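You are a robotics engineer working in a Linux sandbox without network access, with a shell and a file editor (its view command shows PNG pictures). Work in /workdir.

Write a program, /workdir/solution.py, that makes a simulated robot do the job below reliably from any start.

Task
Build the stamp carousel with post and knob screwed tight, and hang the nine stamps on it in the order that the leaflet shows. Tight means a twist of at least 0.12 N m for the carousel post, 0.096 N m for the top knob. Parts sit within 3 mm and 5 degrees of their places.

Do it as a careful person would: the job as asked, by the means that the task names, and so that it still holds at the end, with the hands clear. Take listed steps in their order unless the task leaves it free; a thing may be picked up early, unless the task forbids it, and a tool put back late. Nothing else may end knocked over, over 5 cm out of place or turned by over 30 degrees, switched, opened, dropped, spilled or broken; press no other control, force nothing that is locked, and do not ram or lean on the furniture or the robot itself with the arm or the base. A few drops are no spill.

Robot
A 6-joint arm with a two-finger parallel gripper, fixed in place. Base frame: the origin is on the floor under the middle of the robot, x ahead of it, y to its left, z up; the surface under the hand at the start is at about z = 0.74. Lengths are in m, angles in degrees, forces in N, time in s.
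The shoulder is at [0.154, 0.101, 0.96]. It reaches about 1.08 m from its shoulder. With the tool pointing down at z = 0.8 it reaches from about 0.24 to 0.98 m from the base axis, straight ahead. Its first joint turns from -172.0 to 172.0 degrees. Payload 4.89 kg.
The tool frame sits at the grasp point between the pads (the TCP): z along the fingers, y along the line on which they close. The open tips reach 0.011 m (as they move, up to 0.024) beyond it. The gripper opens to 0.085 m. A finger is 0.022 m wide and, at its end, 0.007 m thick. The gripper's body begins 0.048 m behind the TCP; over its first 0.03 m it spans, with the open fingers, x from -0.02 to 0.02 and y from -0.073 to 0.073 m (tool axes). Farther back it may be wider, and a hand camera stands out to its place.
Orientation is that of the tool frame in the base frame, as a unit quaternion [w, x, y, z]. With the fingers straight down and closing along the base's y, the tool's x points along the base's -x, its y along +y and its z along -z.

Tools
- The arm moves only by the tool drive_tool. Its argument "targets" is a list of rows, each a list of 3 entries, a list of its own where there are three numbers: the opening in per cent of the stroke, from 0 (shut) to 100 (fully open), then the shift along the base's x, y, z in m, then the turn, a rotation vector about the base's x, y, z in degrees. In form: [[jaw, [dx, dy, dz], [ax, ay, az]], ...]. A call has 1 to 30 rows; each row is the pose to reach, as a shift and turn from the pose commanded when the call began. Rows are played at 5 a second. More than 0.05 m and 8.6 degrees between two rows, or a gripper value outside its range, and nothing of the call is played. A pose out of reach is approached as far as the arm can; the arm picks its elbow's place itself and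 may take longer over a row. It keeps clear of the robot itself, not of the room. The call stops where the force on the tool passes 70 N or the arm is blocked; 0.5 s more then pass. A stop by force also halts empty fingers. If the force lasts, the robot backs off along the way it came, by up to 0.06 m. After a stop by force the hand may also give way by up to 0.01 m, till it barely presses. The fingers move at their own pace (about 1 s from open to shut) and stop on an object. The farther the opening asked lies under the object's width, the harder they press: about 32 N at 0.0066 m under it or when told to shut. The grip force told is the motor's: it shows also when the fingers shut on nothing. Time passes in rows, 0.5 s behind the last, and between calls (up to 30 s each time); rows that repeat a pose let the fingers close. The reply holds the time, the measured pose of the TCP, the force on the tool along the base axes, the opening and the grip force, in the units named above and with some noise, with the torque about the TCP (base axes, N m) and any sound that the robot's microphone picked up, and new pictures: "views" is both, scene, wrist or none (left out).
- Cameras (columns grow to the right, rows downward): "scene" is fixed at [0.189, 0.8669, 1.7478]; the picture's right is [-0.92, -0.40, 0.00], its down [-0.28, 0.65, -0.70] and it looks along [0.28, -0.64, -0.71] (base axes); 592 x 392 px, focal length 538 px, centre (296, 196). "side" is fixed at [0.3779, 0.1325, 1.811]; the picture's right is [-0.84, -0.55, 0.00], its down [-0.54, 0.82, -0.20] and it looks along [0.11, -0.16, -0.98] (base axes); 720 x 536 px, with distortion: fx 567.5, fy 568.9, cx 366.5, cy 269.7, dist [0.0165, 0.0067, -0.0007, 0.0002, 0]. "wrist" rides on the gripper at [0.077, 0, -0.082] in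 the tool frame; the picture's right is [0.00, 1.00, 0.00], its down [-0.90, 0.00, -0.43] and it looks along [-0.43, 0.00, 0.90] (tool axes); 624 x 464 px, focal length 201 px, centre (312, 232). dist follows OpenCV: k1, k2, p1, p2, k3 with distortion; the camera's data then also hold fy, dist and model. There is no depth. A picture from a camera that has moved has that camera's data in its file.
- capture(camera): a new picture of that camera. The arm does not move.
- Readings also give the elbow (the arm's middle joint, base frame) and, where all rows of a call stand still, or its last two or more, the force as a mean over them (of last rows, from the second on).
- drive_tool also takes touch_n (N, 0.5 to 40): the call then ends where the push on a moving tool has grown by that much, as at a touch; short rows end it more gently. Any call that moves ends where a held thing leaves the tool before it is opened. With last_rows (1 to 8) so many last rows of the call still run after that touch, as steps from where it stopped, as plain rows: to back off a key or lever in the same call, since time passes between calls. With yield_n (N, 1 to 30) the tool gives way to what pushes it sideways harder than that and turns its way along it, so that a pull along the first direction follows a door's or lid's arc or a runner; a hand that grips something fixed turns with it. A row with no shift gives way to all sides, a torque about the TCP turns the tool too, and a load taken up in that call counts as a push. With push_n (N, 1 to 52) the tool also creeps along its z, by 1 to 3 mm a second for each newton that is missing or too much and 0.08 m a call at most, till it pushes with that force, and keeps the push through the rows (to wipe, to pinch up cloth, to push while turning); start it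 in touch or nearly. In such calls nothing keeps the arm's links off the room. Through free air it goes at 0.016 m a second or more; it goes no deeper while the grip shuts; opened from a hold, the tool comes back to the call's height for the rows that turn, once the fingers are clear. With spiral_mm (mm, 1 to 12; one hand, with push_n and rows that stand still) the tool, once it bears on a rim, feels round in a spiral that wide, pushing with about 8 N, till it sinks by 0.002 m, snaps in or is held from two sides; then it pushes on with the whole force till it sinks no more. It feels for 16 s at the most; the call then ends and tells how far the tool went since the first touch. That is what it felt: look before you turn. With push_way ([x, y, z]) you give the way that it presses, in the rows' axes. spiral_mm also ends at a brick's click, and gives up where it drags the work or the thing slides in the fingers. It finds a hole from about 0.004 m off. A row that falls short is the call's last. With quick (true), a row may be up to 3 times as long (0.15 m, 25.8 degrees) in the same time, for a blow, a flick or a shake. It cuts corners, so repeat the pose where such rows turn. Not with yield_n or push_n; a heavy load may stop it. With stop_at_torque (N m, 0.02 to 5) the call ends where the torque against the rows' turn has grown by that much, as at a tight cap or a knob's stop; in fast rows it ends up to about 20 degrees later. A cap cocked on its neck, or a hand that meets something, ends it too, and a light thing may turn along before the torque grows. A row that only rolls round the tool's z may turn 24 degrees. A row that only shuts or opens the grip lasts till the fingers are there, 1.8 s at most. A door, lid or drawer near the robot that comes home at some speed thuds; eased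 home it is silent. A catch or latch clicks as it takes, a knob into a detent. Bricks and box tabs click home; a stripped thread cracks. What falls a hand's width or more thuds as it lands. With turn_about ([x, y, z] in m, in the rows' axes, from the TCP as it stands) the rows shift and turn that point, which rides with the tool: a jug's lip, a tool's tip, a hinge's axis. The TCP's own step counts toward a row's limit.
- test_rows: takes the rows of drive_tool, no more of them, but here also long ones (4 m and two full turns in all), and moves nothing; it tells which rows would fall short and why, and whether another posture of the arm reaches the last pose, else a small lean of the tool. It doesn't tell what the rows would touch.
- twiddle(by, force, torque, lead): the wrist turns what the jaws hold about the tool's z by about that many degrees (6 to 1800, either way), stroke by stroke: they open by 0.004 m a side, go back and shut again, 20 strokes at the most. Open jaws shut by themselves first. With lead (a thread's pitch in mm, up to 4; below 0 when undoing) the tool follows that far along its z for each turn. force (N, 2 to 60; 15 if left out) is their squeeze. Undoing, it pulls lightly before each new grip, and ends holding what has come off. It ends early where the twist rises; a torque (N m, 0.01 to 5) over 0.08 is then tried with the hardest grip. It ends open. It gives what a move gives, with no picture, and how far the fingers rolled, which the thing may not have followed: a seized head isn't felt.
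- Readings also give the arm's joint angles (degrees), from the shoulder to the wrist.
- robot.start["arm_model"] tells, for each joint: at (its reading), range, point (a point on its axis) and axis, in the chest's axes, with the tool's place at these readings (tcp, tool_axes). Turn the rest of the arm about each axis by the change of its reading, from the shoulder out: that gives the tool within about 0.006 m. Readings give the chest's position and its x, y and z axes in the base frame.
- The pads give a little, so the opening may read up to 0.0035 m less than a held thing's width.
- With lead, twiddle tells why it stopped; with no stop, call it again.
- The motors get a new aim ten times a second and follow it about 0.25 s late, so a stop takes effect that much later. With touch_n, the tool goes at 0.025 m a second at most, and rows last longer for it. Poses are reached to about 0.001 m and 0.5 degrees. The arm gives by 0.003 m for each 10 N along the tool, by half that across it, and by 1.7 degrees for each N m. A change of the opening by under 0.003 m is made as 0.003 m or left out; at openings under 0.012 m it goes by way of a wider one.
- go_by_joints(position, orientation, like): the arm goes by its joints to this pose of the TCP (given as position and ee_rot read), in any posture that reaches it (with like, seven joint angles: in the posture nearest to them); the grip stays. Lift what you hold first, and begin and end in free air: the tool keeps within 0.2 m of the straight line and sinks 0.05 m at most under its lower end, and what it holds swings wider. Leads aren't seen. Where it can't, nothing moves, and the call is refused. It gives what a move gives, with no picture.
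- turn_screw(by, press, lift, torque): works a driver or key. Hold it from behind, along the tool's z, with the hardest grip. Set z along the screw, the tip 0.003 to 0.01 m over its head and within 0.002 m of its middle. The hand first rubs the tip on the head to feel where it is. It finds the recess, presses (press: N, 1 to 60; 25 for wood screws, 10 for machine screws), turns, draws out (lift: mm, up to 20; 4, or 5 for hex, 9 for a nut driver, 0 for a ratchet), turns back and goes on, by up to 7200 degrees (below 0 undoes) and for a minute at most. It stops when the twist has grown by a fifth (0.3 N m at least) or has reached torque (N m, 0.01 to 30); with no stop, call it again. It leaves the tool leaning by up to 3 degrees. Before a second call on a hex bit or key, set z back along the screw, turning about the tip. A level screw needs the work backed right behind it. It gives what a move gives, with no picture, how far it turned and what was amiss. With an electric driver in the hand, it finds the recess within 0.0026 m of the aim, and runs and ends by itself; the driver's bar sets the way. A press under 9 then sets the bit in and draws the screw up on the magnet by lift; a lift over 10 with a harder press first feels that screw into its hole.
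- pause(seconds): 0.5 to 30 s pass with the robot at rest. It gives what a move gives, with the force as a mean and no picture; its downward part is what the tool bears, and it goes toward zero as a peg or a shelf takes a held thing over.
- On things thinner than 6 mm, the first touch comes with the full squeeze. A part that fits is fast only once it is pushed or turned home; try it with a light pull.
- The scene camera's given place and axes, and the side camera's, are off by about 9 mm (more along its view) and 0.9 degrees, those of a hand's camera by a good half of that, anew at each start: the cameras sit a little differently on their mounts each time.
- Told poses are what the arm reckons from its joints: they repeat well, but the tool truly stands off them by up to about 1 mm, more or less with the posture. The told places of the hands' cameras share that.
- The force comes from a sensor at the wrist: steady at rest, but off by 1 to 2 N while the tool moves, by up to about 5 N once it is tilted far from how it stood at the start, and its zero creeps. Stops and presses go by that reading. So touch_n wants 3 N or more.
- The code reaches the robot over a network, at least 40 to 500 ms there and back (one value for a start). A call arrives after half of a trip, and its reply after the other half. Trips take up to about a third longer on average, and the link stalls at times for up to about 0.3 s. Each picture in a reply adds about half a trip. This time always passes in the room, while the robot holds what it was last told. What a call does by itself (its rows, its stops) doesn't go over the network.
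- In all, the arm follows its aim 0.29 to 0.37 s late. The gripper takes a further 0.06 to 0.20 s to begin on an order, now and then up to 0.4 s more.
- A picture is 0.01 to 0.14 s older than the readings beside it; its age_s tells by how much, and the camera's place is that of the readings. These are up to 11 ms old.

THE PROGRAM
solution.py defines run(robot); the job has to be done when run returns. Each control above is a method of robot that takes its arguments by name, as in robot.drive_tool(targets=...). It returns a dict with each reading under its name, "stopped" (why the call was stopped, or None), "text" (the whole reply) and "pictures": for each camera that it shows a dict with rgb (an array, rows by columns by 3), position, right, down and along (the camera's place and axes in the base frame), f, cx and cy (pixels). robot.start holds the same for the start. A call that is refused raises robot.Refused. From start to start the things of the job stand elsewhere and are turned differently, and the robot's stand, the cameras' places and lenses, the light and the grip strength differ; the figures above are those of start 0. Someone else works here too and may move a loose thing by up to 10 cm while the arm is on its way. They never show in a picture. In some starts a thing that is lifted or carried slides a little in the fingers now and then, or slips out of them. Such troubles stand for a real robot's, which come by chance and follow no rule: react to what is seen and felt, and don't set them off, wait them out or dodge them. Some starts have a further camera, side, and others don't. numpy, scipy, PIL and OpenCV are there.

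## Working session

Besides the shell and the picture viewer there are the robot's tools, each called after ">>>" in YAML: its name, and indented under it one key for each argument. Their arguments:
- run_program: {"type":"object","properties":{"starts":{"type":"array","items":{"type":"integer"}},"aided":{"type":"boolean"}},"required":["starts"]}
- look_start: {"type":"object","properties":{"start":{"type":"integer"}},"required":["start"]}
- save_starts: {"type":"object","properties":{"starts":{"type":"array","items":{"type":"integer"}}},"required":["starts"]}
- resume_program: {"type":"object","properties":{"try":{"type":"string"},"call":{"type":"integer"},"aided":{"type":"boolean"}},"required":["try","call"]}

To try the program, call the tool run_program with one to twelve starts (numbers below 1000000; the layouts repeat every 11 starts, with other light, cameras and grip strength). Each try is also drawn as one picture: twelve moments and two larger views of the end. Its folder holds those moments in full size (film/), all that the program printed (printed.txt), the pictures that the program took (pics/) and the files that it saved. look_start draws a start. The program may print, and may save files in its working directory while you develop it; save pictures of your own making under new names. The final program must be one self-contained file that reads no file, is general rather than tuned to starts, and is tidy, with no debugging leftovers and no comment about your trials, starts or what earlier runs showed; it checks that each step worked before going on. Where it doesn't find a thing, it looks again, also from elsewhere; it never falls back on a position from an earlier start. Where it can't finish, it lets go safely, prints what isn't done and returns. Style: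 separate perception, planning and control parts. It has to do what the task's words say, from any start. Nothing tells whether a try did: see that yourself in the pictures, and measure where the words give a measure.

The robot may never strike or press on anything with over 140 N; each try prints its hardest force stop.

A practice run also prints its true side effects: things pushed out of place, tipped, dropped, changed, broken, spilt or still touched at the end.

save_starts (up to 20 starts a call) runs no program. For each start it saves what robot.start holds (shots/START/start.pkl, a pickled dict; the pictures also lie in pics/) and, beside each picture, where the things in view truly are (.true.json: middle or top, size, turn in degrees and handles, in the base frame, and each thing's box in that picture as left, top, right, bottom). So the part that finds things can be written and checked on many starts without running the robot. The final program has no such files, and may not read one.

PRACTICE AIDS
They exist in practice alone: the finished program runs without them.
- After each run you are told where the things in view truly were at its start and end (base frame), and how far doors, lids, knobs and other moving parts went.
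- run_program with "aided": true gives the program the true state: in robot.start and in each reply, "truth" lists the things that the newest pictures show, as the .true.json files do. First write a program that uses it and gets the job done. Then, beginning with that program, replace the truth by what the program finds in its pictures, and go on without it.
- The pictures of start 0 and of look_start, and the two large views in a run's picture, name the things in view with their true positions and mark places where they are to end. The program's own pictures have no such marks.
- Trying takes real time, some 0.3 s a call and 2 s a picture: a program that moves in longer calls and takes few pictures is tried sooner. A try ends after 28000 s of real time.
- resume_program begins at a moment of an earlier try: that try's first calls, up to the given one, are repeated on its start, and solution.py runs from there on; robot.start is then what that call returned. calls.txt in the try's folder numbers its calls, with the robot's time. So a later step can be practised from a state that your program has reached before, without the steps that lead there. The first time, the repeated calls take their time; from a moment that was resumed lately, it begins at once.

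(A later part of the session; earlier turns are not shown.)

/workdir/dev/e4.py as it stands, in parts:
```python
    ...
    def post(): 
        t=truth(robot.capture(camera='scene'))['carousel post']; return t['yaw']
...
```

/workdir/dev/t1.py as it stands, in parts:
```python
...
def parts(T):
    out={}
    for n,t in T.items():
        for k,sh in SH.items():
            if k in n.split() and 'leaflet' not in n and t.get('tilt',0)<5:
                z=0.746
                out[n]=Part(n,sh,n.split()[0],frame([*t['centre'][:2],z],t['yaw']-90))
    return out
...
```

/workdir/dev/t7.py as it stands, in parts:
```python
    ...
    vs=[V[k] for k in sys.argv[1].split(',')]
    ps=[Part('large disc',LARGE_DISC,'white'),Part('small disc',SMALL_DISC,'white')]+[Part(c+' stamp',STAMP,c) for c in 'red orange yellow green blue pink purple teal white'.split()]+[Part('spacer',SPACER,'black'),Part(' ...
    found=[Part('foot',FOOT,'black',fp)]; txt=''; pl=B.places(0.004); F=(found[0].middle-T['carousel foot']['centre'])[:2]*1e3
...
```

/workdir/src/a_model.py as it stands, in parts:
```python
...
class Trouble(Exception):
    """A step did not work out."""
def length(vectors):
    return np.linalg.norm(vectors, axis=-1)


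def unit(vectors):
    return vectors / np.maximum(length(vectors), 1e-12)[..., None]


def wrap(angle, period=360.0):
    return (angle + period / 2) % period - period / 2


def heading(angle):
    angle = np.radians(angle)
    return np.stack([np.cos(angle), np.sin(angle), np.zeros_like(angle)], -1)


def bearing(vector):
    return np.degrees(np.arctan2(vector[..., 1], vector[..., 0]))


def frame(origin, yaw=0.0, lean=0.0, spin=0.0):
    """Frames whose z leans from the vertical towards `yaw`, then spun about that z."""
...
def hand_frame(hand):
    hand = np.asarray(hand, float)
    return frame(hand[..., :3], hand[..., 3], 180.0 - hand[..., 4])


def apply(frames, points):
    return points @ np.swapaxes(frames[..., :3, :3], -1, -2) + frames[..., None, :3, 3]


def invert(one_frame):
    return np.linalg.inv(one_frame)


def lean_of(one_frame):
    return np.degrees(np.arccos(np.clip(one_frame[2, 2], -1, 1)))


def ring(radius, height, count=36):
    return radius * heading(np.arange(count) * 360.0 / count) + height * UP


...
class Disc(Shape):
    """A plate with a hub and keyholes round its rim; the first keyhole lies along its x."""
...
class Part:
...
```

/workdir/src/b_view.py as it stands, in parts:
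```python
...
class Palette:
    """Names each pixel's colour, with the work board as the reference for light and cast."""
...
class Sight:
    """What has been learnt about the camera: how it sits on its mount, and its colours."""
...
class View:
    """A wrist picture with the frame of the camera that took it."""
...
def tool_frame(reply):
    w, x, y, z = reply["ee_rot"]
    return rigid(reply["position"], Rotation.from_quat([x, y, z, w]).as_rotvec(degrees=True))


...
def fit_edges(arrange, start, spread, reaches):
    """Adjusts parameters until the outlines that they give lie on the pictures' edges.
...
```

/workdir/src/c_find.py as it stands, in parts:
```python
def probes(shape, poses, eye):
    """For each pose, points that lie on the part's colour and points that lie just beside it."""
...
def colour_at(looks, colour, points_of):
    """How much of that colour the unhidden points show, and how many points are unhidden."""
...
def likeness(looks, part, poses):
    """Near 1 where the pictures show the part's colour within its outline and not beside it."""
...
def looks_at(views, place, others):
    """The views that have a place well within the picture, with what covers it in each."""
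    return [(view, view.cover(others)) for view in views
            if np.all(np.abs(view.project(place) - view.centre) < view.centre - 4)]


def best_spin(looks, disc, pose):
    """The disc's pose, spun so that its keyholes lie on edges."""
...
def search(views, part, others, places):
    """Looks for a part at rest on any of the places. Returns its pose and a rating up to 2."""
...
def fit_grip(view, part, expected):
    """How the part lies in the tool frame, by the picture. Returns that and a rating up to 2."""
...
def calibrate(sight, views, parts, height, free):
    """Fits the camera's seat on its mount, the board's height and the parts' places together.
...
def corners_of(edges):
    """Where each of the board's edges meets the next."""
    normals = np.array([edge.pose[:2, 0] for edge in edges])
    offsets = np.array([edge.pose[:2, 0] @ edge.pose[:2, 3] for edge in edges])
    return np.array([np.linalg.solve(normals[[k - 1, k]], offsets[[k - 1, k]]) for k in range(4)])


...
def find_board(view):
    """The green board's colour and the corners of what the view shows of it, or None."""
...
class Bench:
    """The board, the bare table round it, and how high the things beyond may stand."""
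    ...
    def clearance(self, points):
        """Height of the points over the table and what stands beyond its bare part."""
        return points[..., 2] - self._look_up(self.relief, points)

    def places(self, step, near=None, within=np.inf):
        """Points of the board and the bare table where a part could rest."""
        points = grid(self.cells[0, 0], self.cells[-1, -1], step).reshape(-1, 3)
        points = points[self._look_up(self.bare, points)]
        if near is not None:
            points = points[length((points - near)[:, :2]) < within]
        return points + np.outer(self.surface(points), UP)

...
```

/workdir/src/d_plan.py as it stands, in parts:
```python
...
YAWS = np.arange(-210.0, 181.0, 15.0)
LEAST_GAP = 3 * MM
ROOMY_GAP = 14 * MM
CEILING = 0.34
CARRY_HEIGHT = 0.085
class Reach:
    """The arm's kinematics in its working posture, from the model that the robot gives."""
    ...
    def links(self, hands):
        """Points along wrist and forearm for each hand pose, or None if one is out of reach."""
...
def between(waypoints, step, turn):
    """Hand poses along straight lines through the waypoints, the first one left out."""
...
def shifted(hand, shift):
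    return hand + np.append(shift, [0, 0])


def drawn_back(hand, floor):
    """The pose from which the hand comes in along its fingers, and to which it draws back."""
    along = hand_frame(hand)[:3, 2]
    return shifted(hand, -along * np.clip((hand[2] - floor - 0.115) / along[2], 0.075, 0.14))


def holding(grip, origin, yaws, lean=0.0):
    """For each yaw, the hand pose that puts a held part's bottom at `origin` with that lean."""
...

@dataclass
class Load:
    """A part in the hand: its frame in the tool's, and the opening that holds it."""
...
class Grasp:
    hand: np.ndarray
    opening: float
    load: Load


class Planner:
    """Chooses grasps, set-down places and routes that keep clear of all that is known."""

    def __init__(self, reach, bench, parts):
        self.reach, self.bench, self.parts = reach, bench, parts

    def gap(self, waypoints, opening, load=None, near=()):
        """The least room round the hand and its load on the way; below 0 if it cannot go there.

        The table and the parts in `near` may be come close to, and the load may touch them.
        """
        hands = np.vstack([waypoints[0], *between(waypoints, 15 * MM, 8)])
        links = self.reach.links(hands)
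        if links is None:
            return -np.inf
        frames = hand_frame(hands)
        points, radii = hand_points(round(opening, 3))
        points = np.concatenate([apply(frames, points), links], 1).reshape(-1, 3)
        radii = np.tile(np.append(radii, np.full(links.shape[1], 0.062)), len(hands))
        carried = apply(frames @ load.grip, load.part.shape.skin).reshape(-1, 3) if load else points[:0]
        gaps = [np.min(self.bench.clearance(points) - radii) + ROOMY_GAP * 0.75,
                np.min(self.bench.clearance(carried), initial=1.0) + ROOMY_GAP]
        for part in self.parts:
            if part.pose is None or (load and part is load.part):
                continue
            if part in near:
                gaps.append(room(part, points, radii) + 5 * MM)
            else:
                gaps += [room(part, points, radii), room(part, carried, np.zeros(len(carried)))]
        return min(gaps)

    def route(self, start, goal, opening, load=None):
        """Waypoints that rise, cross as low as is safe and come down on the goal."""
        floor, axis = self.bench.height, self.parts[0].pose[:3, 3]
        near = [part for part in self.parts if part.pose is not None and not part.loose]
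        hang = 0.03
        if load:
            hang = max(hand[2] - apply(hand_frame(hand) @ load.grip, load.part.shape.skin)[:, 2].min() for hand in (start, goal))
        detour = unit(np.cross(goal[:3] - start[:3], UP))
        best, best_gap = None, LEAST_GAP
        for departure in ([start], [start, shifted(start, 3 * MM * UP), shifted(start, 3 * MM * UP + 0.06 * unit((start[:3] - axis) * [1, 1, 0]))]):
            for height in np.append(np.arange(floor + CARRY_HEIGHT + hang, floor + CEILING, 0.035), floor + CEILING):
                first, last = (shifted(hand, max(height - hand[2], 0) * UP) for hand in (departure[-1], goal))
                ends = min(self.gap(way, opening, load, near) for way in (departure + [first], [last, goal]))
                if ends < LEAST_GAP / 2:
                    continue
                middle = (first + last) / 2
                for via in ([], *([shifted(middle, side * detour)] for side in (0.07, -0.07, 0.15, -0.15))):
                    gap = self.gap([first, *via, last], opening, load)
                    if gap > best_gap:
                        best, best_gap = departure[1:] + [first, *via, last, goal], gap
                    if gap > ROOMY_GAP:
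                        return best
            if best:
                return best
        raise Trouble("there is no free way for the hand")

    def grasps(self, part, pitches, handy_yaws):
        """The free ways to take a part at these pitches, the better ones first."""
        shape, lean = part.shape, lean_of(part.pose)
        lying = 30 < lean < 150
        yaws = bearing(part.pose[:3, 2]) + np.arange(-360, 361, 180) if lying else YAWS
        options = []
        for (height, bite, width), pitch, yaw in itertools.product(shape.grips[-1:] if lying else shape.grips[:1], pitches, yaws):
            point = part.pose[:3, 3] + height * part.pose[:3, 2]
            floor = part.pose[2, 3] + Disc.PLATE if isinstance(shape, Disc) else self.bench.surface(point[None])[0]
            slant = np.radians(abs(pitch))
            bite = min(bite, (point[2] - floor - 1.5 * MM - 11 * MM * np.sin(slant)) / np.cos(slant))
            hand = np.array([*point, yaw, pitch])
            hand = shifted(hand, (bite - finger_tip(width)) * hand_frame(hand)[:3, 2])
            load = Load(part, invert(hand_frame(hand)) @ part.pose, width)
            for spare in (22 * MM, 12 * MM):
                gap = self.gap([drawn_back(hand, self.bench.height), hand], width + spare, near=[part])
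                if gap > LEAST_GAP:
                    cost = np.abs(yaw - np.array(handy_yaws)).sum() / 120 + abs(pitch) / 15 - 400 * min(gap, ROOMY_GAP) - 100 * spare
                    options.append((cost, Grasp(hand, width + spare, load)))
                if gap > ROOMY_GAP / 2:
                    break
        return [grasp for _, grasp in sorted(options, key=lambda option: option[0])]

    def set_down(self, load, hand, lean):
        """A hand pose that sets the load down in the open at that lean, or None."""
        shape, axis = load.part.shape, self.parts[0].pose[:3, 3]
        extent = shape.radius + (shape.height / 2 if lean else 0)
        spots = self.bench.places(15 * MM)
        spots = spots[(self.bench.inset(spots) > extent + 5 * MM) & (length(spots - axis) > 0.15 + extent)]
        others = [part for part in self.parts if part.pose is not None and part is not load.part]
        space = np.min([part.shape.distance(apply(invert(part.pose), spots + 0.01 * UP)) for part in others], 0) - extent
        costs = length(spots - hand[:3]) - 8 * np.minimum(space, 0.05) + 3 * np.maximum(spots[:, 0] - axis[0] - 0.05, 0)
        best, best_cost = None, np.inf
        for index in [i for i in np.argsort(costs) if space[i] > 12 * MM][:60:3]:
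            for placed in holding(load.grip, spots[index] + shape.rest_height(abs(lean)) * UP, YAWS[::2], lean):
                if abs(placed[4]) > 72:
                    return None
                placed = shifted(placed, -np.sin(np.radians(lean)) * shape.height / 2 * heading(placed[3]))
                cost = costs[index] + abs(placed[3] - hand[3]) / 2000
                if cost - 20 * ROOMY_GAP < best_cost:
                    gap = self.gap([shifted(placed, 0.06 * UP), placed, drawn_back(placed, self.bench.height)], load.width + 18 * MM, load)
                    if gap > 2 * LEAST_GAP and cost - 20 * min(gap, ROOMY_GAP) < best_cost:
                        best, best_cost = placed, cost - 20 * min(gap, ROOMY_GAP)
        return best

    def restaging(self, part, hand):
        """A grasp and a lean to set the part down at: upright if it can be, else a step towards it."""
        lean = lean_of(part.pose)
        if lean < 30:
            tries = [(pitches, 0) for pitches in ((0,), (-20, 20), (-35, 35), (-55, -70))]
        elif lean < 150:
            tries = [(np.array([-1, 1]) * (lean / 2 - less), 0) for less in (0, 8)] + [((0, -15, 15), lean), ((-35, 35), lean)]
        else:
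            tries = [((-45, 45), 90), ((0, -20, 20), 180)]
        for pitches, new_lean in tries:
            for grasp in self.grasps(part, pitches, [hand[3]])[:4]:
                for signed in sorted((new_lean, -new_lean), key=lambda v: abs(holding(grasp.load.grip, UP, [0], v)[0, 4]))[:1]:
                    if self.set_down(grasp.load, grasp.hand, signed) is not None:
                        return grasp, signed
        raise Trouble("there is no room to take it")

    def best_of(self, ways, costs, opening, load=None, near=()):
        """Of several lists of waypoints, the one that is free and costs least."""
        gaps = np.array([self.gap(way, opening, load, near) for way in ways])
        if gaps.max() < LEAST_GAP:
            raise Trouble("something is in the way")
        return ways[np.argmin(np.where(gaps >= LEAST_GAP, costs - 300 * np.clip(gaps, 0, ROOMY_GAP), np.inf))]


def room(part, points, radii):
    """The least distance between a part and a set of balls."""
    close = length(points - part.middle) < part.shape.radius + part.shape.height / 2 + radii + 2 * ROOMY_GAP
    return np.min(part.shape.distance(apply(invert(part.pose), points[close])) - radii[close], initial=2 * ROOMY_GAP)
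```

```bash
cd /workdir && python3 - <<'E'
s=open('src/d_plan.py').read()
s=s.replace('''        The table and the parts in `near` may be come close to, and the load may touch them.
''','''        The table and the parts in `near` may be come close to; the load may end or begin on them.
''')
a=s.index("        carried = apply(frames @ load.grip"); b=s.index("    def route(")
s=s[:a]+'''        carried = apply(frames @ load.grip, load.part.shape.skin) if load else np.zeros((1, 0, 3))
        ends, carried = carried[[0, -1]].reshape(-1, 3), carried.reshape(-1, 3)
        gaps = [np.min(self.bench.clearance(points) - radii) + 0.75 * ROOMY_GAP,
                np.min(self.bench.clearance(carried), initial=1.0) + ROOMY_GAP]
        for part in self.parts:
            if part.pose is None or (load and part is load.part):
                continue
            allowance = 5 * MM if part in near else 0.0
            gaps.append(room(part, points, radii) + allowance)
            if not (allowance and room(part, ends) < LEAST_GAP):
                gaps.append(room(part, carried) + allowance)
        return min(gaps)

'''+s[b:]
a=s.index("    def route("); b=s.index("    def grasps(")
s=s[:a]+'''    def route(self, start, goal, opening, load=None):
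        """Waypoints that rise, cross as low as is safe and come down on the goal."""
        floor, known = self.bench.height, [part for part in self.parts if part.pose is not None]
        near, hang = [part for part in known if not part.loose], 0.03
        if load:
            skins = [apply(hand_frame(hand) @ load.grip, load.part.shape.skin) for hand in (start, goal)]
            near += [part for part in known if room(part, skins[0]) < LEAST_GAP]
            hang = max(hand[2] - skin[:, 2].min() for hand, skin in zip((start, goal), skins))
        heights = np.append(np.arange(floor + CARRY_HEIGHT + hang, floor + CEILING, 0.035), floor + CEILING)
        sideways = unit(np.cross(goal[:3] - start[:3], UP))
        outwards = unit((start[:3] - self.axis) * [1, 1, 0])
        best, best_gap = None, LEAST_GAP
        for departure in ([start], [start] + [shifted(start, 3 * MM * UP + out * outwards) for out in (0, 0.06)]):
            for height in heights:
                first, last = (shifted(hand, max(height - hand[2], 0) * UP) for hand in (departure[-1], goal))
                if min(self.gap(way, opening, load, near) for way in (departure + [first], [last, goal])) < 0:
                    continue
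                detours = [[shifted((first + last) / 2, side * sideways)] for side in (0.07, -0.07, 0.15, -0.15)]
                for via in [[]] + detours:
                    gap = self.gap([first, *via, last], opening, load)
                    if gap > best_gap:
                        best, best_gap = departure[1:] + [first, *via, last, goal], gap
                    if gap > ROOMY_GAP:
                        return best
            if best:
                return best
        raise Trouble("there is no free way for the hand")

'''+s[b:]
s=s.replace('''    def __init__(self, reach, bench, parts):
        self.reach, self.bench, self.parts = reach, bench, parts
''','''    def __init__(self, reach, bench, parts, axis):
        self.reach, self.bench, self.parts, self.axis = reach, bench, parts, axis
''')
s=s.replace("shape, axis = load.part.shape, self.parts[0].pose[:3, 3]","shape, axis = load.part.shape, self.axis")
s=s.replace('''def room(part, points, radii):
    """The least distance between a part and a set of balls."""
''','''def room(part, points, radii=0.0):
    """The least distance between a part and a set of points or balls."""
    radii = np.broadcast_to(radii, len(points))
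''')
s=s.replace('''@dataclass
class Load:''','''def centred(grip, height):
    """The grip once the pads have brought the part's axis midway between them."""
    lean = np.degrees(np.arctan2(grip[0, 2], grip[2, 2]))
    leaning = frame((grip[:3, 3] + height * grip[:3, 2]) * [1, 0, 1], 0, lean)
    return leaning @ frame(-height * UP, bearing(leaning[:3, :3].T @ grip[:3, 0]))


@dataclass
class Load:''')
s=s.replace('''    hand: np.ndarray
    opening: float
    load: Load
''','''    """Where the hand takes a part, how wide it comes, and how high on the part it closes."""
    hand: np.ndarray
    opening: float
    height: float
    load: Load
''')
s=s.replace("Grasp(hand, width + spare, load)","Grasp(hand, width + spare, height, load)")
s=s.replace('''                for signed in sorted((new_lean, -new_lean), key=lambda v: abs(holding(grasp.load.grip, UP, [0], v)[0, 4]))[:1]:
                    if self.set_down(grasp.load, grasp.hand, signed) is not None:
                        return grasp, signed
''','''                if self.set_down(grasp.load, grasp.hand, new_lean) is not None:
                    return grasp, new_lean
''')
s=s.replace('''        extent = shape.radius + (shape.height / 2 if lean else 0)
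''','''        lean = min((lean, -lean), key=lambda signed: abs(holding(load.grip, UP, [0], signed)[0, 4]))
        extent = shape.radius + abs(np.sin(np.radians(lean))) * shape.height / 2
''')
open('src/d_plan.py','w').write(s)

s=open('src/c_find.py').read()
s+='''

class Scene:
    """Where all parts are believed to be. A pose of None marks a part that has to be found."""

    FOUND = 1.05

    def __init__(self, bench, parts):
        self.bench, self.parts = bench, parts

    def others(self, part):
        return [other for other in self.parts if other.pose is not None and other is not part]

    def lost(self):
        return [part for part in self.parts if part.pose is None]

    def find(self, part, views, near=None, within=np.inf):
        """The part's pose on the table by these views, or None."""
        step = 4 * MM if near is None else 3 * MM
        pose, rating = search(views, part, self.others(part), self.bench.places(step, near, within))
        return pose if rating > self.FOUND else None

    def shows(self, views, part):
        """Whether the part is at its believed place; None if the views do not tell."""
        looks = looks_at([view for view in views if length(view.eye - part.middle) < 0.42], part.middle, self.others(part))
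        if not looks:
            return None
        _, seen = colour_at(looks, part.colour, lambda view: probes(part.shape, part.pose[None], view.eye)[0])
        if seen[0] < 0.5:
            return None
        return likeness(looks, part, part.pose[None])[0] > (0.1 if part.shape is POST else 0.3)

    def review(self, views, near=None, skip=None):
        """Follows up loose parts that have been moved, or that have turned up near a place."""
        for part in self.parts:
            if not part.loose or part is skip:
                continue
            there = False if part.pose is None else self.shows(views, part)
            if there is False:
                part.pose = self.find(part, views)
            elif there is None and near is not None and length(part.middle - near) < 0.22:
                pose = self.find(part, views, near, 0.09)
                part.pose = part.pose if pose is None else pose

    def measure(self, views, part, pose):
        """Fits a mounted part about its due pose. Returns the fitted pose and a rating up to 2."""
        looks = looks_at(views, pose[:3, 3] + pose[:3, 2] * part.shape.height / 2, self.others(part))
        if not looks:
            return pose, 0.0
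        if isinstance(part.shape, Disc):
            pose = best_spin(looks, part.shape, pose @ frame(np.zeros(3), -part.shape.slot_pitch / 2))
        play = 1.5 * MM if part.shape is STAMP else 0.3 * MM

        def posed(x):
            return frame(x[:3]) @ pose @ frame(np.zeros(3), x[3])

        fitted, support = fit_edges(lambda x: [(*look, part.shape, posed(x)) for look in looks],
                                    np.zeros(4), [play, play, 3 * MM, 3], (4, 3, 2, 1.5))
        return posed(fitted), support + likeness(looks, part, posed(fitted)[None])[0]
'''
open('src/c_find.py','w').write(s)
E
cat > src/e_control.py <<'E'


# ======================================================================================
# Control
# ======================================================================================

class Arm:
    """Moves the hand, keeps the latest readings and watches over what it holds."""

    ROWS_PER_CALL = 20

    def __init__(self, robot, sight):
        self.robot, self.sight, self.reply = robot, sight, robot.start
        self.opening = STROKE
        self.load = None

    @property
    def tool(self):
        return tool_frame(self.reply)

    @property
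    def hand(self):
        tool, joints = self.tool, self.reply["joint angles"]
        rough_yaw = joints[0] - joints[-1]
        yaw = rough_yaw + wrap(bearing(tool[:3, 1]) - 90 - rough_yaw)
        return np.array([*tool[:3, 3], yaw, np.degrees(np.arctan2(tool[:3, 2] @ heading(yaw), -tool[2, 2]))])

    @property
    def load_pose(self):
        return self.tool @ self.load.grip

    def _call(self, control, **arguments):
        try:
            self.reply = getattr(self.robot, control)(**arguments)
        except self.robot.Refused as refusal:
            raise Trouble(f"the robot refused: {refusal}") from refusal
        stopped = self.reply["stopped"] or ""
        if self.load and ("left the tool" in stopped or self.reply["width"] < self.load.width - 6 * MM):
            self.load = None
            raise Trouble("it slipped out of the fingers")
        return stopped

    def _row(self, shift=(0, 0, 0), turn=(0, 0, 0)):
        return [float(100 * self.opening / STROKE), [float(v) for v in shift], [float(v) for v in turn]]

    def _play(self, hands, **options):
        """Plays the poses as rows. Returns why it was stopped, or an empty text."""
        for first in range(0, len(hands), self.ROWS_PER_CALL):
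            tool, frames = self.tool, hand_frame(hands[first:first + self.ROWS_PER_CALL])
            turns = Rotation.from_matrix(frames[:, :3, :3] @ tool[:3, :3].T).as_rotvec(degrees=True)
            rows = [self._row(shift, turn) for shift, turn in zip(frames[:, :3, 3] - tool[:3, 3], turns)]
            stopped = self._call("drive_tool", targets=rows + rows[-1:], **options)
            if stopped:
                return stopped
        return ""

    def move(self, waypoints, step=0.035):
        """Goes through free air, pausing at each corner so as not to cut it."""
        hands, here = [], self.hand
        for waypoint in waypoints:
            if waypoint is waypoints[-1] or np.any(np.abs(waypoint - here) > [MM, MM, MM, 0.5, 0.5]):
                hands += [*between([here, waypoint], step, 7.5), waypoint, waypoint]
                here = waypoint
        stopped = self._play(np.array(hands[:-1]))
        if stopped or length(self.hand[:3] - here[:3]) > 5 * MM:
            raise Trouble(f"the hand did not get to its goal: {stopped}")

    def trim(self, goal):
        """Sets the hand exactly on a pose that it is already close to."""
        for _ in range(3):
            if np.all(np.abs(goal - self.hand) < [0.25 * MM, 0.25 * MM, MM, 0.4, 0.25]):
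                return
            self.move([goal], 0.02)

    def feel(self, goal, force=4.0, step=4 * MM):
        """Goes slowly to the goal or up to a touch. Returns whether it touched."""
        return bool(self._play(between([self.hand, goal], step, 3), touch_n=force))

    def wriggle_down(self, width):
        """Feels round in a spiral, pressing lightly downwards, until the load sinks."""
        self._call("drive_tool", targets=[self._row()] * 3, push_n=6, push_way=[0, 0, -1], spiral_mm=width / MM)

    def set_opening(self, opening):
        """Opens or shuts the fingers in place. Returns the width between them."""
        self.load, self.opening = None, min(opening, STROKE)
        self._call("drive_tool", targets=[self._row()] * 3)
        return self.reply["width"]

    def look(self):
        self._call("drive_tool", targets=[self._row()], views="wrist")
        return View(self.reply, self.sight)

    def screw_in(self, lead, torque):
        """Turns what it holds clockwise until that gets hard. Returns whether it did."""
        self.load = None
        for _ in range(4):
            stopped = self._call("twiddle", by=1800, force=20, torque=torque, lead=lead)
            self.opening = self.reply["width"]
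            if stopped:
                return True
        return False

    def twist(self):
        """The mean torque about the vertical."""
        readings = []
        for _ in range(5):
            self._call("pause", seconds=0.5)
            readings.append(self.reply["wrist_torque"][2])
        return np.mean(readings)

    def wrench(self, point, angle, torque):
        """Turns clockwise about the vertical through a point, up to a torque. Returns the torque reached."""
        before = self.twist()
        rows = [self._row(turn=(0, 0, -turned)) for turned in np.linspace(0, angle, 31)[1:]]
        self._call("drive_tool", targets=rows, turn_about=(point - self.hand[:3]).tolist(), stop_at_torque=torque)
        return abs(self.twist() - before)
E
cat > src/f_job.py <<'E'


# ======================================================================================
# The job
# ======================================================================================

# From the leaflet: the stamps of each disc in the order of hanging, each with the number of its
# keyhole, counted anticlockwise from the one that faces the reader.
LOWER_STAMPS = {"blue": 4, "green": 3, "yellow": 2, "orange": 1, "red": 0}
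UPPER_STAMPS = {"white": 3, "teal": 2, "purple": 1, "pink": 0}
FIRST_KEYHOLE = 180.0

# Heights over the board in the finished carousel.
STUD_TOP = 30 * MM
POST_SEAT = 22 * MM
POST_TOP = POST_SEAT + POST.height
LARGE_DISC_SEAT = POST_SEAT + 60 * MM
SPACER_SEAT = LARGE_DISC_SEAT + LARGE_DISC.height
SMALL_DISC_SEAT = SPACER_SEAT + SPACER.height
KNOB_SEAT = SMALL_DISC_SEAT + SMALL_DISC.height + 0.5 * MM
STAMP_HANG = 46.5 * MM

POST_LEAD, POST_THREAD = 1.25, 5 * MM
KNOB_LEAD, KNOB_THREAD = 1.0, 6.5 * MM
TIGHT = 0.25
RELEASE = 18 * MM
CLEAR_RADIUS = 0.115
TRIES = 6


class Job:
    """The steps of the leaflet, each checked and tried again where it fails."""

    def __init__(self, robot):
        self.sight = Sight(np.eye(4))
        self.arm = Arm(robot, self.sight)
        self.reach = Reach(robot.start)
        self.foot = Part("foot", FOOT, "black", loose=False)
        self.post = Part("post", POST, "mirror")
        self.large_disc = Part("large disc", LARGE_DISC, "white")
        self.small_disc = Part("small disc", SMALL_DISC, "white")
        self.spacer = Part("spacer", SPACER, "black")
        self.knob = Part("knob", KNOB, "black")
        self.stamps = {colour: Part(f"{colour} stamp", STAMP, colour) for colour in [*LOWER_STAMPS, *UPPER_STAMPS]}
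        self.parts = [self.foot, self.large_disc, self.small_disc, *self.stamps.values(), self.spacer, self.knob, self.post]
        self.scene = self.planner = self.axis = None
        self.steps = [(self.post, self.mount_post), (self.large_disc, self.mount_large_disc)]
        self.steps += [(self.stamps[colour], self.hang) for colour in LOWER_STAMPS]
        self.steps += [(self.spacer, self.mount_spacer), (self.small_disc, self.mount_small_disc), (self.knob, self.mount_knob)]
        self.steps += [(self.stamps[colour], self.hang) for colour in UPPER_STAMPS]
        self.done = set()

    # ---- Getting to know the place ----

    def find_the_board(self):
        """Goes over the board until it sees all of it. Returns the view and the board."""
        high = TABLE_HEIGHT + 0.32
        view = View(self.arm.reply, self.sight)
        elsewhere = [(0.55, 0.0), (0.5, 0.35), (0.5, -0.35), (0.75, 0.0)]
        for _ in range(8):
            board = find_board(view)
            if board is None and not elsewhere:
                break
            spot = elsewhere.pop(0) if board is None else board[1].mean(0) - (0.03, 0)
            hand = self.arm.hand
            if board is not None and length(hand[:3] - (*spot, high)) < 0.04:
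                return view, board
            self.arm.move([shifted(hand, max(high - hand[2], 0) * UP), np.array([*spot, high, 0, 0])], 0.045)
            view = self.arm.look()
        raise Trouble("the work board was not found")

    def look_from(self, centre, stations):
        """Views from hand poses given about a point, all of them above every part."""
        views = []
        for station in stations:
            hand = shifted(np.array(station, float), centre)
            if self.reach.links(hand[None]) is not None:
                here = self.arm.hand
                self.arm.move([shifted(here, max(centre[2] + 0.23 - here[2], 0) * UP), hand], 0.045)
                views.append(self.arm.look())
        return views

    def survey(self):
        """Calibrates the camera on board and foot, then finds all parts."""
        overview, (colour, corners) = self.find_the_board()
        self.sight.palette = Palette(colour)
        bench = Bench(corners, TABLE_HEIGHT + BOARD_THICKNESS)
        self.foot.pose, rating = search([overview], self.foot, [], bench.places(6 * MM, bench.centre, 0.35))
        if rating < Scene.FOUND:
            raise Trouble("the carousel's foot was not found")
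        centre = self.foot.pose[:3, 3].copy()
        around = self.look_from(centre, [(0, -0.26, 0.27, 0, 0), (0.04, -0.03, 0.26, 0, 28),
                                         (0, 0.26, 0.27, 0, 0), (-0.03, 0, 0.26, 0, -25)])
        turning = self.look_from(centre, [(0, 0, 0.23, yaw, 0) for yaw in (120, 30, -60, -150)])
        views, edges = [overview, *around, *turning], bench.edges()
        height, support = calibrate(self.sight, views, [self.foot, *edges], bench.height, [6 * MM] * 3 + [0.7] * 3)
        if support < 0.4:
            raise Trouble("the camera could not be calibrated")
        # Turning about the tool's own axis is free of the arm's errors, so it has the last word.
        calibrate(self.sight, turning, [self.foot, *edges], height, [2 * MM, 2 * MM, 1e-6, 0.3, 0.3, 1e-3])
        bench = Bench(corners_of(edges), height)
        bench.survey(views)
        self.axis = self.foot.pose[:3, 3].copy()
        self.scene, self.planner = Scene(bench, self.parts), Planner(self.reach, bench, self.parts, self.axis)
        self.scene.review(views)
        if self.scene.lost():
            self.look_round()
        if self.post.pose is not None and lean_of(self.post.pose) < 30:
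            self.parts.append(Part("peg", PEG, "wood", self.post.pose.copy(), loose=False))

    def look_round(self):
        """Looks over the whole table, and again from other sides while a part is missing."""
        views = []
        for stations in ([(0, -0.25, 0.28, 0, 0), (0, 0.25, 0.28, 0, 0)],
                         [(0.02, 0.12, 0.27, 90, 0), (0.02, -0.12, 0.27, -90, 0)],
                         [(0.05, -0.3, 0.25, -150, 0), (0.05, 0, 0.28, -170, 0), (-0.14, 0, 0.25, 0, 15), (0.05, 0.3, 0.25, 130, 0)]):
            views += self.look_from(self.axis, stations)
            self.scene.review(views)
            if not self.scene.lost():
                return

    # ---- Taking and setting down ----

    def travel(self, goal, opening=None):
        load = self.arm.load
        widest = load.width if load else max(opening or 0, self.arm.opening)
        waypoints = self.planner.route(self.arm.hand, goal, widest, load)
        if opening is not None:
            self.arm.opening = opening
        self.arm.move(waypoints, 0.03 if load else 0.045)

    def approach(self, part, choose):
        """Brings the hand before a part and looks, until the part is where the grasp expects it.

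        choose() gives the grasp for the part's pose as it is then known, and what is to follow.
        """
        views = []
        for _ in range(8):
            if part.pose is None:
                self.look_round()
                views = []
            if part.pose is None:
                raise Trouble("it was not found")
            grasp, sequel = choose()
            hover = drawn_back(grasp.hand, self.axis[2])
            if views and np.all(np.abs(hover - self.arm.hand) < [0.015, 0.015, 0.015, 16, 6]):
                self.arm.opening = grasp.opening
                self.arm.trim(hover)
                return grasp, sequel
            self.travel(hover, grasp.opening)
            view, believed, missing = self.arm.look(), part.middle, self.scene.lost()
            self.scene.review([view], believed, skip=part)
            part.pose = self.scene.find(part, [view], believed, 0.17)
            unmoved = part.pose is not None and length(part.middle - believed) < 0.012
            views = views + [view] if unmoved else [view]
            if len(views) > 1:
                part.pose = self.scene.find(part, views, believed, 0.06)
            if any(other not in missing for other in self.scene.lost()):
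                self.look_round()
                views = []
        raise Trouble("it could not be made out for sure")

    def take(self, grasp):
        arm, load = self.arm, grasp.load
        hover = arm.hand
        if arm.feel(grasp.hand, 5.0, 5 * MM):
            if length(arm.hand[:3] - grasp.hand[:3]) > 3 * MM:
                arm.move([hover], 0.02)
                raise Trouble("the fingers met something on the way")
            arm.move([shifted(arm.hand, 2.5 * MM * UP)])
        grip = centred(invert(arm.tool) @ load.part.pose, grasp.height)
        if not -4.5 * MM < arm.set_opening(0) - load.width < 3 * MM:
            arm.set_opening(grasp.opening)
            arm.move([hover], 0.02)
            raise Trouble("the fingers did not close on it")
        arm.load, load.part.pose = Load(load.part, grip, load.width), None

    def check_grip(self):
        """Looks how the load lies in the fingers now."""
        load = self.arm.load
        grip, rating = fit_grip(self.arm.look(), load.part, load.grip)
        if rating < 0.6:
            raise Trouble("it does not lie in the fingers as it should")
        load.grip = grip

    def let_go(self):
        """Opens the fingers, draws back and looks at what it left."""
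        arm = self.arm
        arm.set_opening((arm.load.width if arm.load else arm.reply["width"] - 8 * MM) + RELEASE)
        arm.move([drawn_back(arm.hand, self.axis[2])], 0.02)
        return arm.look()

    def set_down(self, lean):
        """Sets the load down in the open at that lean."""
        arm, load = self.arm, self.arm.load
        placed = self.planner.set_down(load, arm.hand, lean)
        if placed is None:
            raise Trouble("there is no room to set it down")
        due = hand_frame(placed) @ load.grip
        self.travel(shifted(placed, 0.025 * UP))
        self.check_grip()
        signed_lean = np.copysign(lean, due[:3, 2] @ heading(placed[3]))
        placed = holding(load.grip, due[:3, 3], [placed[3]], signed_lean)[0]
        arm.move([shifted(placed, 0.015 * UP)], 0.02)
        arm.feel(shifted(placed, -8 * MM * UP), 3.5, 2.5 * MM)
        load.part.pose = due
        load.part.pose = self.scene.find(load.part, [self.let_go()], due[:3, 3], 0.12)

    def restage(self, part):
        """Moves a part into the open, and stands it up or brings it nearer to that."""
        grasp, lean = self.approach(part, lambda: self.planner.restaging(part, self.arm.hand))
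        self.take(grasp)
        self.set_down(lean)

    def fetch(self, part, pitch=0, then_yaw=0):
        """Takes a part as mounting needs it, standing it up or moving it first where it must."""
        def choose():
            if lean_of(part.pose) < 30:
                for grasp in self.planner.grasps(part, [pitch], [self.arm.hand[3]] * 2 + [then_yaw])[:1]:
                    return grasp, None
            return self.planner.restaging(part, self.arm.hand)

        for _ in range(5):
            grasp, lean = self.approach(part, choose)
            self.take(grasp)
            if lean is None:
                return
            self.set_down(lean)
        raise Trouble("it could not be stood up")

    def clear_away(self, in_the_way):
        """Moves the loose parts that are in the way into the open."""
        for _ in range(len(self.parts)):
            blockers = [part for part in self.parts if part.loose and part.pose is not None and in_the_way(part)]
            if not blockers:
                return
            self.restage(min(blockers, key=lambda part: length(part.middle - self.arm.hand[:3])))

    # ---- Mounting ----

    def fixed_parts(self):
        return [part for part in self.parts if not part.loose]

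    def slip_on(self, entry, seat, tolerance=np.inf):
        """Lowers the load over the stud or rod, whose top is at `entry`, until it rests at `seat`."""
        arm, load, shape = self.arm, self.arm.load, self.arm.load.part.shape

        def hands(height, yaws):
            return holding(load.grip, self.axis + height * UP, yaws)

        def lined_up(near_yaw):
            if not isinstance(shape, Disc):
                return near_yaw
            spin = bearing((hand_frame(hands(0, [near_yaw])[0]) @ load.grip)[:3, 0])
            return near_yaw + wrap(FIRST_KEYHOLE - spin, shape.slot_pitch)

        yaws = np.unique([round(lined_up(yaw), 1) for yaw in YAWS])
        ways = [[above, seated, drawn_back(seated, self.axis[2])]
                for above, seated in zip(hands(entry + 0.018, yaws), hands(seat, yaws))]
        costs = (np.abs(yaws - arm.hand[3]) + np.abs(yaws)) / 120
        above = self.planner.best_of(ways, costs, load.width + RELEASE, load, self.fixed_parts())[0]
        self.travel(above)
        self.check_grip()
        yaw = lined_up(above[3])
        start, seated = hands(entry + 0.010, [yaw])[0], hands(seat, [yaw])[0]
        if length(seated[:2] - self.axis[:2]) > tolerance or abs(seated[4] - above[4]) > 1500 * tolerance:
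            raise Trouble("it has shifted in the fingers")
        if self.planner.gap([start, seated], load.width, load, self.fixed_parts()) < 0:
            raise Trouble("it has shifted too far in the fingers")
        arm.trim(start)
        for width in (2 * MM, 3 * MM, 4 * MM, None):
            arm.feel(shifted(arm.hand, (seated[2] - 5 * MM - arm.hand[2]) * UP))
            if arm.hand[2] > seated[2] + 1.8 * MM:
                self.check_grip()
            if arm.load_pose[2, 3] < self.axis[2] + seat + 1.8 * MM:
                return
            if width:
                arm.wriggle_down(width)
        raise Trouble("it does not go down")

    def confirm(self, part, view, due):
        """Checks that a part that was let go sits at its due pose."""
        for _ in range(2):
            pose, rating = self.scene.measure([view], part, due)
            if rating > 0.6 and length(pose[:3, 3] - due[:3, 3]) < 3 * MM:
                part.pose = frame(due[:3, 3], bearing(pose[:3, 0]))
                return
            view = self.look_from(due[:3, 3] * [1, 1, 0] + self.axis[2] * UP, [(0, 0, 0.27, wrap(self.arm.hand[3] + 90, 270), 0)])[0]
        part.pose, part.loose = None, True
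        raise Trouble("it is not seen in its place")

    def leave_at(self, part, seat):
        part.pose, part.loose = frame(self.axis + seat * UP, FIRST_KEYHOLE), False
        self.confirm(part, self.let_go(), part.pose)

    def mount_post(self, post):
        if post.loose:
            self.clear_away(lambda part: part is not post and room(part, self.axis[None] + ring(0.03, 0.04)) < 0.02)
            self.fetch(post)
            self.slip_on(STUD_TOP, POST_SEAT + POST_THREAD, tolerance=1.5 * MM)
            if not self.arm.screw_in(POST_LEAD, 0.15):
                raise Trouble("its thread does not catch")
            self.leave_at(post, POST_SEAT)
        self.tighten_post()

    def tighten_post(self):
        """The thin rod slips in the fingers, so the last turn is made on the thick sleeve."""
        arm, point, swing = self.arm, self.axis + (POST_SEAT + 0.051) * UP, 30.0

        def on_sleeve(yaw):
            hand = np.array([*point, yaw, 38.0])
            return shifted(hand, -12 * MM * hand_frame(hand)[:3, 2])

        ways = [[drawn_back(on_sleeve(yaw), self.axis[2]), on_sleeve(yaw), on_sleeve(yaw - swing),
                 drawn_back(on_sleeve(yaw - swing), self.axis[2])] for yaw in YAWS]
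        hover, start, _, _ = self.planner.best_of(ways, np.abs(YAWS - swing / 2) / 60, 0.04, near=[self.post])
        self.travel(hover, 0.04)
        arm.trim(hover)
        torque = 0.0
        for _ in range(4):
            if arm.feel(start, 5.0, 5 * MM):
                break
            arm.set_opening(0)
            torque = arm.wrench(point, swing, TIGHT)
            arm.set_opening(0.04)
            if torque > 0.7 * TIGHT:
                break
        arm.move([drawn_back(arm.hand, self.axis[2])], 0.02)
        if torque < 0.14:
            raise Trouble("it is not tight")

    def mount_large_disc(self, disc):
        def under_the_disc(part):
            radii = length((apply(part.pose, part.shape.skin) - self.axis)[:, :2])
            return not isinstance(part.shape, Disc) and radii.min() < CLEAR_RADIUS

        self.clear_away(under_the_disc)
        self.fetch(disc, pitch=-32, then_yaw=-90)
        self.slip_on(POST_TOP, LARGE_DISC_SEAT)
        self.leave_at(disc, LARGE_DISC_SEAT)

    def mount_spacer(self, spacer):
        self.fetch(spacer)
        self.slip_on(POST_TOP, SPACER_SEAT)
        self.leave_at(spacer, SPACER_SEAT)

    def mount_small_disc(self, disc):
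        self.fetch(disc)
        self.slip_on(POST_TOP, SMALL_DISC_SEAT)
        self.leave_at(disc, SMALL_DISC_SEAT)

    def mount_knob(self, knob):
        self.fetch(knob)
        self.slip_on(POST_TOP, KNOB_SEAT + KNOB_THREAD, tolerance=2 * MM)
        if not self.arm.screw_in(KNOB_LEAD, TIGHT):
            raise Trouble("its thread does not catch")
        self.leave_at(knob, KNOB_SEAT)
        self.measure_discs(self.look_from(self.axis, [(-0.02, 0, 0.3, 0, 0)]))

    def measure_discs(self, views):
        """Follows the discs' turning, which carries their stamps along."""
        for disc in (self.large_disc, self.small_disc):
            if not disc.loose:
                pose, rating = self.scene.measure(views, disc, disc.pose)
                if rating > 0.6:
                    disc.pose = frame(disc.pose[:3, 3], bearing(pose[:3, 0]))
        for stamp in self.stamps.values():
            if not stamp.loose:
                stamp.pose = frame(self.keyhole(stamp)[1])

    def keyhole(self, stamp):
        """A stamp's disc, where its bottom is when it hangs, and the way out of its keyhole."""
        disc, plan = (self.large_disc, LOWER_STAMPS) if stamp.colour in LOWER_STAMPS else (self.small_disc, UPPER_STAMPS)
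        outwards = heading(bearing(disc.pose[:3, 0]) + plan[stamp.colour] * disc.shape.slot_pitch)
        return disc, disc.pose[:3, 3] + disc.shape.slot_radius * outwards + (Disc.PLATE - STAMP_HANG) * UP, outwards

    def hang(self, stamp):
        """Slides a stamp's neck in through its slot and lowers its head into the keyhole."""
        arm = self.arm
        disc, seat, outwards = self.keyhole(stamp)
        raised = seat + 11.5 * MM * UP
        outside = raised + 0.039 * outwards
        lane = np.linspace(outside, raised, 5)
        facing = bearing(outwards) - 180
        self.clear_away(lambda part: part is not stamp and room(part, lane, STAMP.radius) < 8 * MM)
        self.fetch(stamp, then_yaw=wrap(facing))
        load = arm.load
        yaws = facing + np.add.outer([-360, -180, 0, 180, 360], [-20, -10, 0, 10, 20]).ravel()
        ways = [list(way) for way in zip(*(holding(load.grip, spot, yaws) for spot in (outside, raised, seat)))]
        costs = np.abs(wrap(yaws - facing, 180)) / 15 + np.abs(yaws - arm.hand[3]) / 180
        yaw = self.planner.best_of(ways, costs, load.width + RELEASE, load, self.fixed_parts())[0][3]
        self.travel(holding(load.grip, outside, [yaw])[0])
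        self.check_grip()
        before, inside, seated = (holding(load.grip, spot, [yaw])[0] for spot in (outside, raised, seat))
        if self.planner.gap([before, inside, seated], load.width, load, self.fixed_parts()) < 2 * MM:
            raise Trouble("it has shifted too far in the fingers")
        arm.trim(before)
        if arm.feel(inside, 4.0, 3 * MM) and length(arm.hand[:3] - inside[:3]) > 2 * MM:
            arm.move([before], 0.01)
            raise Trouble("it does not go into its slot")
        arm.feel(shifted(seated, -2 * MM * UP), 3.0, 2 * MM)
        stamp.pose, stamp.loose = frame(seat), False
        view = self.let_go()
        self.measure_discs([view])
        self.confirm(stamp, view, stamp.pose)

    # ---- The whole ----

    def recover(self):
        """Frees the hand and takes stock after a step has failed."""
        for lean in (0, 90, None):
            try:
                if self.arm.load and lean is not None:
                    self.set_down(lean)
                    continue
                if self.arm.load or self.arm.reply["width"] < 0.03:
                    self.arm.set_opening(0.045)
                break
            except Trouble as trouble:
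                print(f"While setting down: {trouble}.")
        self.look_round()
        if not self.large_disc.loose:
            self.measure_discs(self.look_from(self.axis, [(-0.02, 0, 0.3, 0, 0)]))

    def attempt(self, part, step):
        for _ in range(TRIES):
            try:
                step(part)
                self.done.add(part)
                return
            except Trouble as trouble:
                print(f"{part.name}: {trouble}.")
                self.recover()

    def build(self):
        for part, step in self.steps:
            self.attempt(part, step)
            if part not in self.done and part.shape is not STAMP:
                return
        views = self.look_from(self.axis, [(0, 0, 0.3, -90, 0), (0, 0, 0.3, 90, 0)])
        self.measure_discs(views)
        for stamp in self.stamps.values():
            if stamp in self.done and self.scene.shows(views, stamp) is False:
                self.done.remove(stamp)

    def withdraw(self):
        hand = self.arm.hand
        high = shifted(hand, max(TABLE_HEIGHT + 0.32 - hand[2], 0) * UP)
        self.arm.move([high, shifted(high, (-0.12, 0, 0))])


def run(robot):
    job = Job(robot)
    for stage in ((job.survey, job.build), (job.withdraw,)):
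        try:
            for action in stage:
                action()
        except Trouble as trouble:
            print(f"Stopped: {trouble}.")
    left = [part.name for part, _ in job.steps if part not in job.done]
    print(f"Not done: {', '.join(left)}." if left else "The carousel is built and all nine stamps hang on it.")
E
cat > dev/debug.py <<'E'


# ---- dev instrumentation ----
import pickle, traceback, time as _time
_LOG=[]; _S={}
_TN={'foot':'carousel foot','post':'carousel post','large disc':'large slotted disc','small disc':'small slotted disc','spacer':'spacer tube','knob':'top knob'}
_LF=open('log.txt','w')
def _p(*a):
    j=_S.get('job'); print('%6.1f c%d p%d'%(j.arm.reply['t'] if j else 0,_S.get('n',0),_S.get('pic',0)),*a,file=_LF,flush=True)
def _truth(name):
    t=_S.get('truth',{}).get(_TN.get(name,name.split()[0]+' wooden stamp')); return t
def _err(part,pose):
    t=_truth(part.name)
    if pose is None: return 'None'+(f" true {t['centre']} {t['tilt']}" if t else '')
    m=pose[:3,3]+pose[:3,2]*part.shape.height/2
    return f"{m.round(4).tolist()} lean {lean_of(pose):.1f}"+(f" spin {wrap(bearing(pose[:3,0])-180,part.shape.slot_pitch):.1f}" if isinstance(part.shape,Disc) else '')+(f" ERR {((m-t['centre'])*1e3).round(1).tolist()} tilt {t['tilt']} yaw {t['yaw']}" if t else '')
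def _wrap(cls,name,after=None,before=None):
    f=cls[name] if isinstance(cls,dict) else getattr(cls,name)
    def g(*a,**k):
        b=before(*a,**k) if before else None
        t0=_time.process_time(); r=f(*a,**k); dt=_time.process_time()-t0
        if after: after(r,*a,**k)
        if dt>4 and name in('route','restaging','grasps','find'): _p('slow',name,round(dt,1))
        return r
    if isinstance(cls,dict): cls[name]=g
    else: setattr(cls,name,g)
_call0=Arm._call
def _call(self,control,**k):
    old=self.reply; held=self.load.part.name if self.load else None
    try: return _call0(self,control,**k)
    finally:
        r=self.reply; _S['n']=_S.get('n',0)+1
        if r is not old:
            if r.get('pictures'):
                _S['pic']=_S.get('pic',0)+1
                _S['truth']={t['name']:t for t in r.get('truth',[])}
                q={a:b for a,b in r.items() if a not in('pictures','text')}; q['pictures']={'wrist':{a:b for a,b in r['pictures']['wrist'].items() if a!='rgb'}}
                j=_S['job']; _LOG.append((q,[(p.name,None if p.pose is None else p.pose.copy(),p.loose) for p in j.parts],self.load and (self.load.part.name,self.load.grip.copy())))
            extra=[l for l in r['text'].split('\n') if any(w in l for w in('sound','thud','click','crack','heard'))]
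            if r['stopped'] or control=='twiddle' or extra or 'spiral_mm' in k: _p('  ',control,held,r['position'],r['ft_force'],r['width'],(r['stopped'] or '')[:60],r.get('fingers rolled',''),extra,r['text'].split('\n')[-1][:200] if 'spiral_mm' in k else '')
Arm._call=_call
_wrap(globals(),'search',lambda r,v,part,o,pl:(r[1]>0.7 or len(pl)>9000) and _p(' search',part.name,len(v),'%.2f'%r[1],_err(part,r[0])))
def _grip(r,v,part,e):
    d=r[0]; th=lambda g:np.degrees(np.arctan2(g[0,2],g[2,2])); h=part.shape.grips[0,0]; pt=lambda g:g[:3,3]+h*g[:3,2]
    _p(' grip',part.name,'%.2f'%r[1],'d',((pt(d)-pt(e))*1e3).round(1).tolist(),'th %.1f'%wrap(th(d)-th(e)),'w',v.opening,_err(part,v.tool@d))
_wrap(globals(),'fit_grip',_grip)
_wrap(globals(),'calibrate',lambda r,s,*a:_p('calibrate',np.round(r,4),(s.mount[:3,3]*1e3).round(2),Rotation.from_matrix(s.mount[:3,:3]).as_rotvec(degrees=True).round(2),_err(a[1][0],a[1][0].pose)))
_wrap(Scene,'measure',lambda r,s,v,part,pose:_p(' measure',part.name,'%.2f'%r[1],((r[0]-pose)[:3,3]*1e3).round(1).tolist(),_err(part,r[0])))
_wrap(Job,'take',lambda r,s,g:_p(' took',g.load.part.name,g.hand.round(3).tolist(),'off',((s.arm.hand-g.hand)[:3]*1e3).round(1).tolist(),s.arm.reply['width'],s.arm.reply['ft_force']))
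_wrap(Job,'set_down',before=lambda s,lean:_p(' set_down',s.arm.load.part.name,lean))
_wrap(Job,'attempt',before=lambda s,part,step:_p('==',part.name))
_wrap(Job,'recover',before=lambda s:_p('RECOVER',traceback.format_exc().strip().split('\n')[-1]))
_wrap(Job,'look_round',before=lambda s:_p('LOOK_ROUND',[p.name for p in s.scene.lost()]))
_wrap(Job,'slip_on',lambda r,s,e,seat,**k:_p(' seated',((s.arm.load_pose[:3,3]-s.axis-seat*UP)*1e3).round(1).tolist(),s.arm.hand.round(3).tolist()))
_wrap(Arm,'wrench',lambda r,s,*a:_p(' wrench %.3f'%r,s.hand.round(3).tolist()))
for _n in('route','restaging','grasps'): _wrap(Planner,_n)
_wrap(Job,'__init__',lambda r,s,robot:_S.update(job=s))
_run0=run
def run(robot):
    try: _run0(robot)
    except Exception:
        _p(traceback.format_exc()); print(traceback.format_exc()[-700:])
    finally:
        j=_S['job']; _p('END')
        pickle.dump((_LOG,j.sight.mount,j.sight.palette and j.sight.palette.board_colour,j.scene and j.scene.bench.__dict__,{k:v for k,v in robot.start.items() if k!='pictures'}),open('log.pkl','wb'))
E
cat > dev/build.sh <<'E'
#!/bin/sh
cd /workdir; cat src/[a-z]_*.py > solution.py
[ "$1" = final ] || cat dev/debug.py >> solution.py
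[ -n "$2" ] && cat "$2" >> solution.py
python3 -m py_compile solution.py && wc -l solution.py
E
chmod +x dev/build.sh; dev/build.sh
```

```text
1709 solution.py
```

>>> run_program:
  starts: [0]
  aided: true

```text
start 0: the program ran to its end; ended at 288 s after 127 calls; force stops 0; side effects: none; picture: runs/011_start0/film.png
truly, at the start (base frame, m): spacer tube middle [0.712, 0.092, 0.781], turned -90.0 degrees; large slotted disc middle [0.633, 0.202, 0.756], turned -90.0 degrees; red wooden stamp middle [0.557, -0.108, 0.78], turned 58.0 degrees; orange wooden stamp middle [0.497, 0.116, 0.78], turned 59.0 degrees; yellow wooden stamp middle [0.703, -0.398, 0.753], turned 177.0 degrees; green wooden stamp middle [0.494, 0.282, 0.78], turned -44.0 degrees; blue wooden stamp middle [0.44, 0.064, 0.78], turned -35.0 degrees; small slotted disc middle [0.637, -0.223, 0.756], turned -90.0 degrees; pink wooden stamp middle [0.517, 0.221, 0.78], turned 25.0 degrees; purple wooden stamp middle [0.467, -0.27, 0.78], turned -5.0 degrees; teal wooden stamp middle [0.499, -0.078, 0.78], turned -98.0 degrees; white wooden stamp middle [0.435, 0.35, 0.78], turned -32.0 degrees; carousel post middle [0.692, -0.113, 0.835], turned -90.0 degrees; top knob middle [0.653, -0.371, 0.753], turned -159.0 degrees; carousel foot middle [0.597, 0.002, 0.761], turned -90.0 degrees; green work board middle [0.587, 0.002, 0.748], turned -90.0 degrees
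truly, at the end (base frame, m): spacer tube middle [0.712, 0.092, 0.781], turned -90.0 degrees; large slotted disc middle [0.633, 0.202, 0.756], turned -90.0 degrees; red wooden stamp middle [0.557, -0.108, 0.78], turned 58.0 degrees; orange wooden stamp middle [0.497, 0.116, 0.78], turned 59.0 degrees; yellow wooden stamp middle [0.703, -0.398, 0.753], turned 177.0 degrees; green wooden stamp middle [0.494, 0.282, 0.78], turned -44.0 degrees; blue wooden stamp middle [0.44, 0.064, 0.78], turned -35.0 degrees; small slotted disc middle [0.637, -0.223, 0.756], turned -90.0 degrees; pink wooden stamp middle [0.517, 0.221, 0.78], turned 25.0 degrees; purple wooden stamp middle [0.467, -0.27, 0.78], turned -5.0 degrees; teal wooden stamp middle [0.499, -0.078, 0.78], turned -98.0 degrees; white wooden stamp middle [0.435, 0.35, 0.78], turned -32.0 degrees; carousel post middle [0.511, -0.173, 0.835], turned -91.0 degrees; top knob middle [0.653, -0.371, 0.753], turned -159.0 degrees; carousel foot middle [0.597, 0.002, 0.761], turned -90.0 degrees; green work board middle [0.587, 0.002, 0.748], turned -90.0 degrees
post: something is in the way.
post: something is in the way.
post: something is in the way.
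post: something is in the way.
post: something is in the way.
post: something is in the way.
Not done: post, large disc, blue stamp, green stamp, yellow stamp, orange stamp, red stamp, spacer, small disc, knob, white stamp, teal stamp, purple stamp, pink stamp.
```

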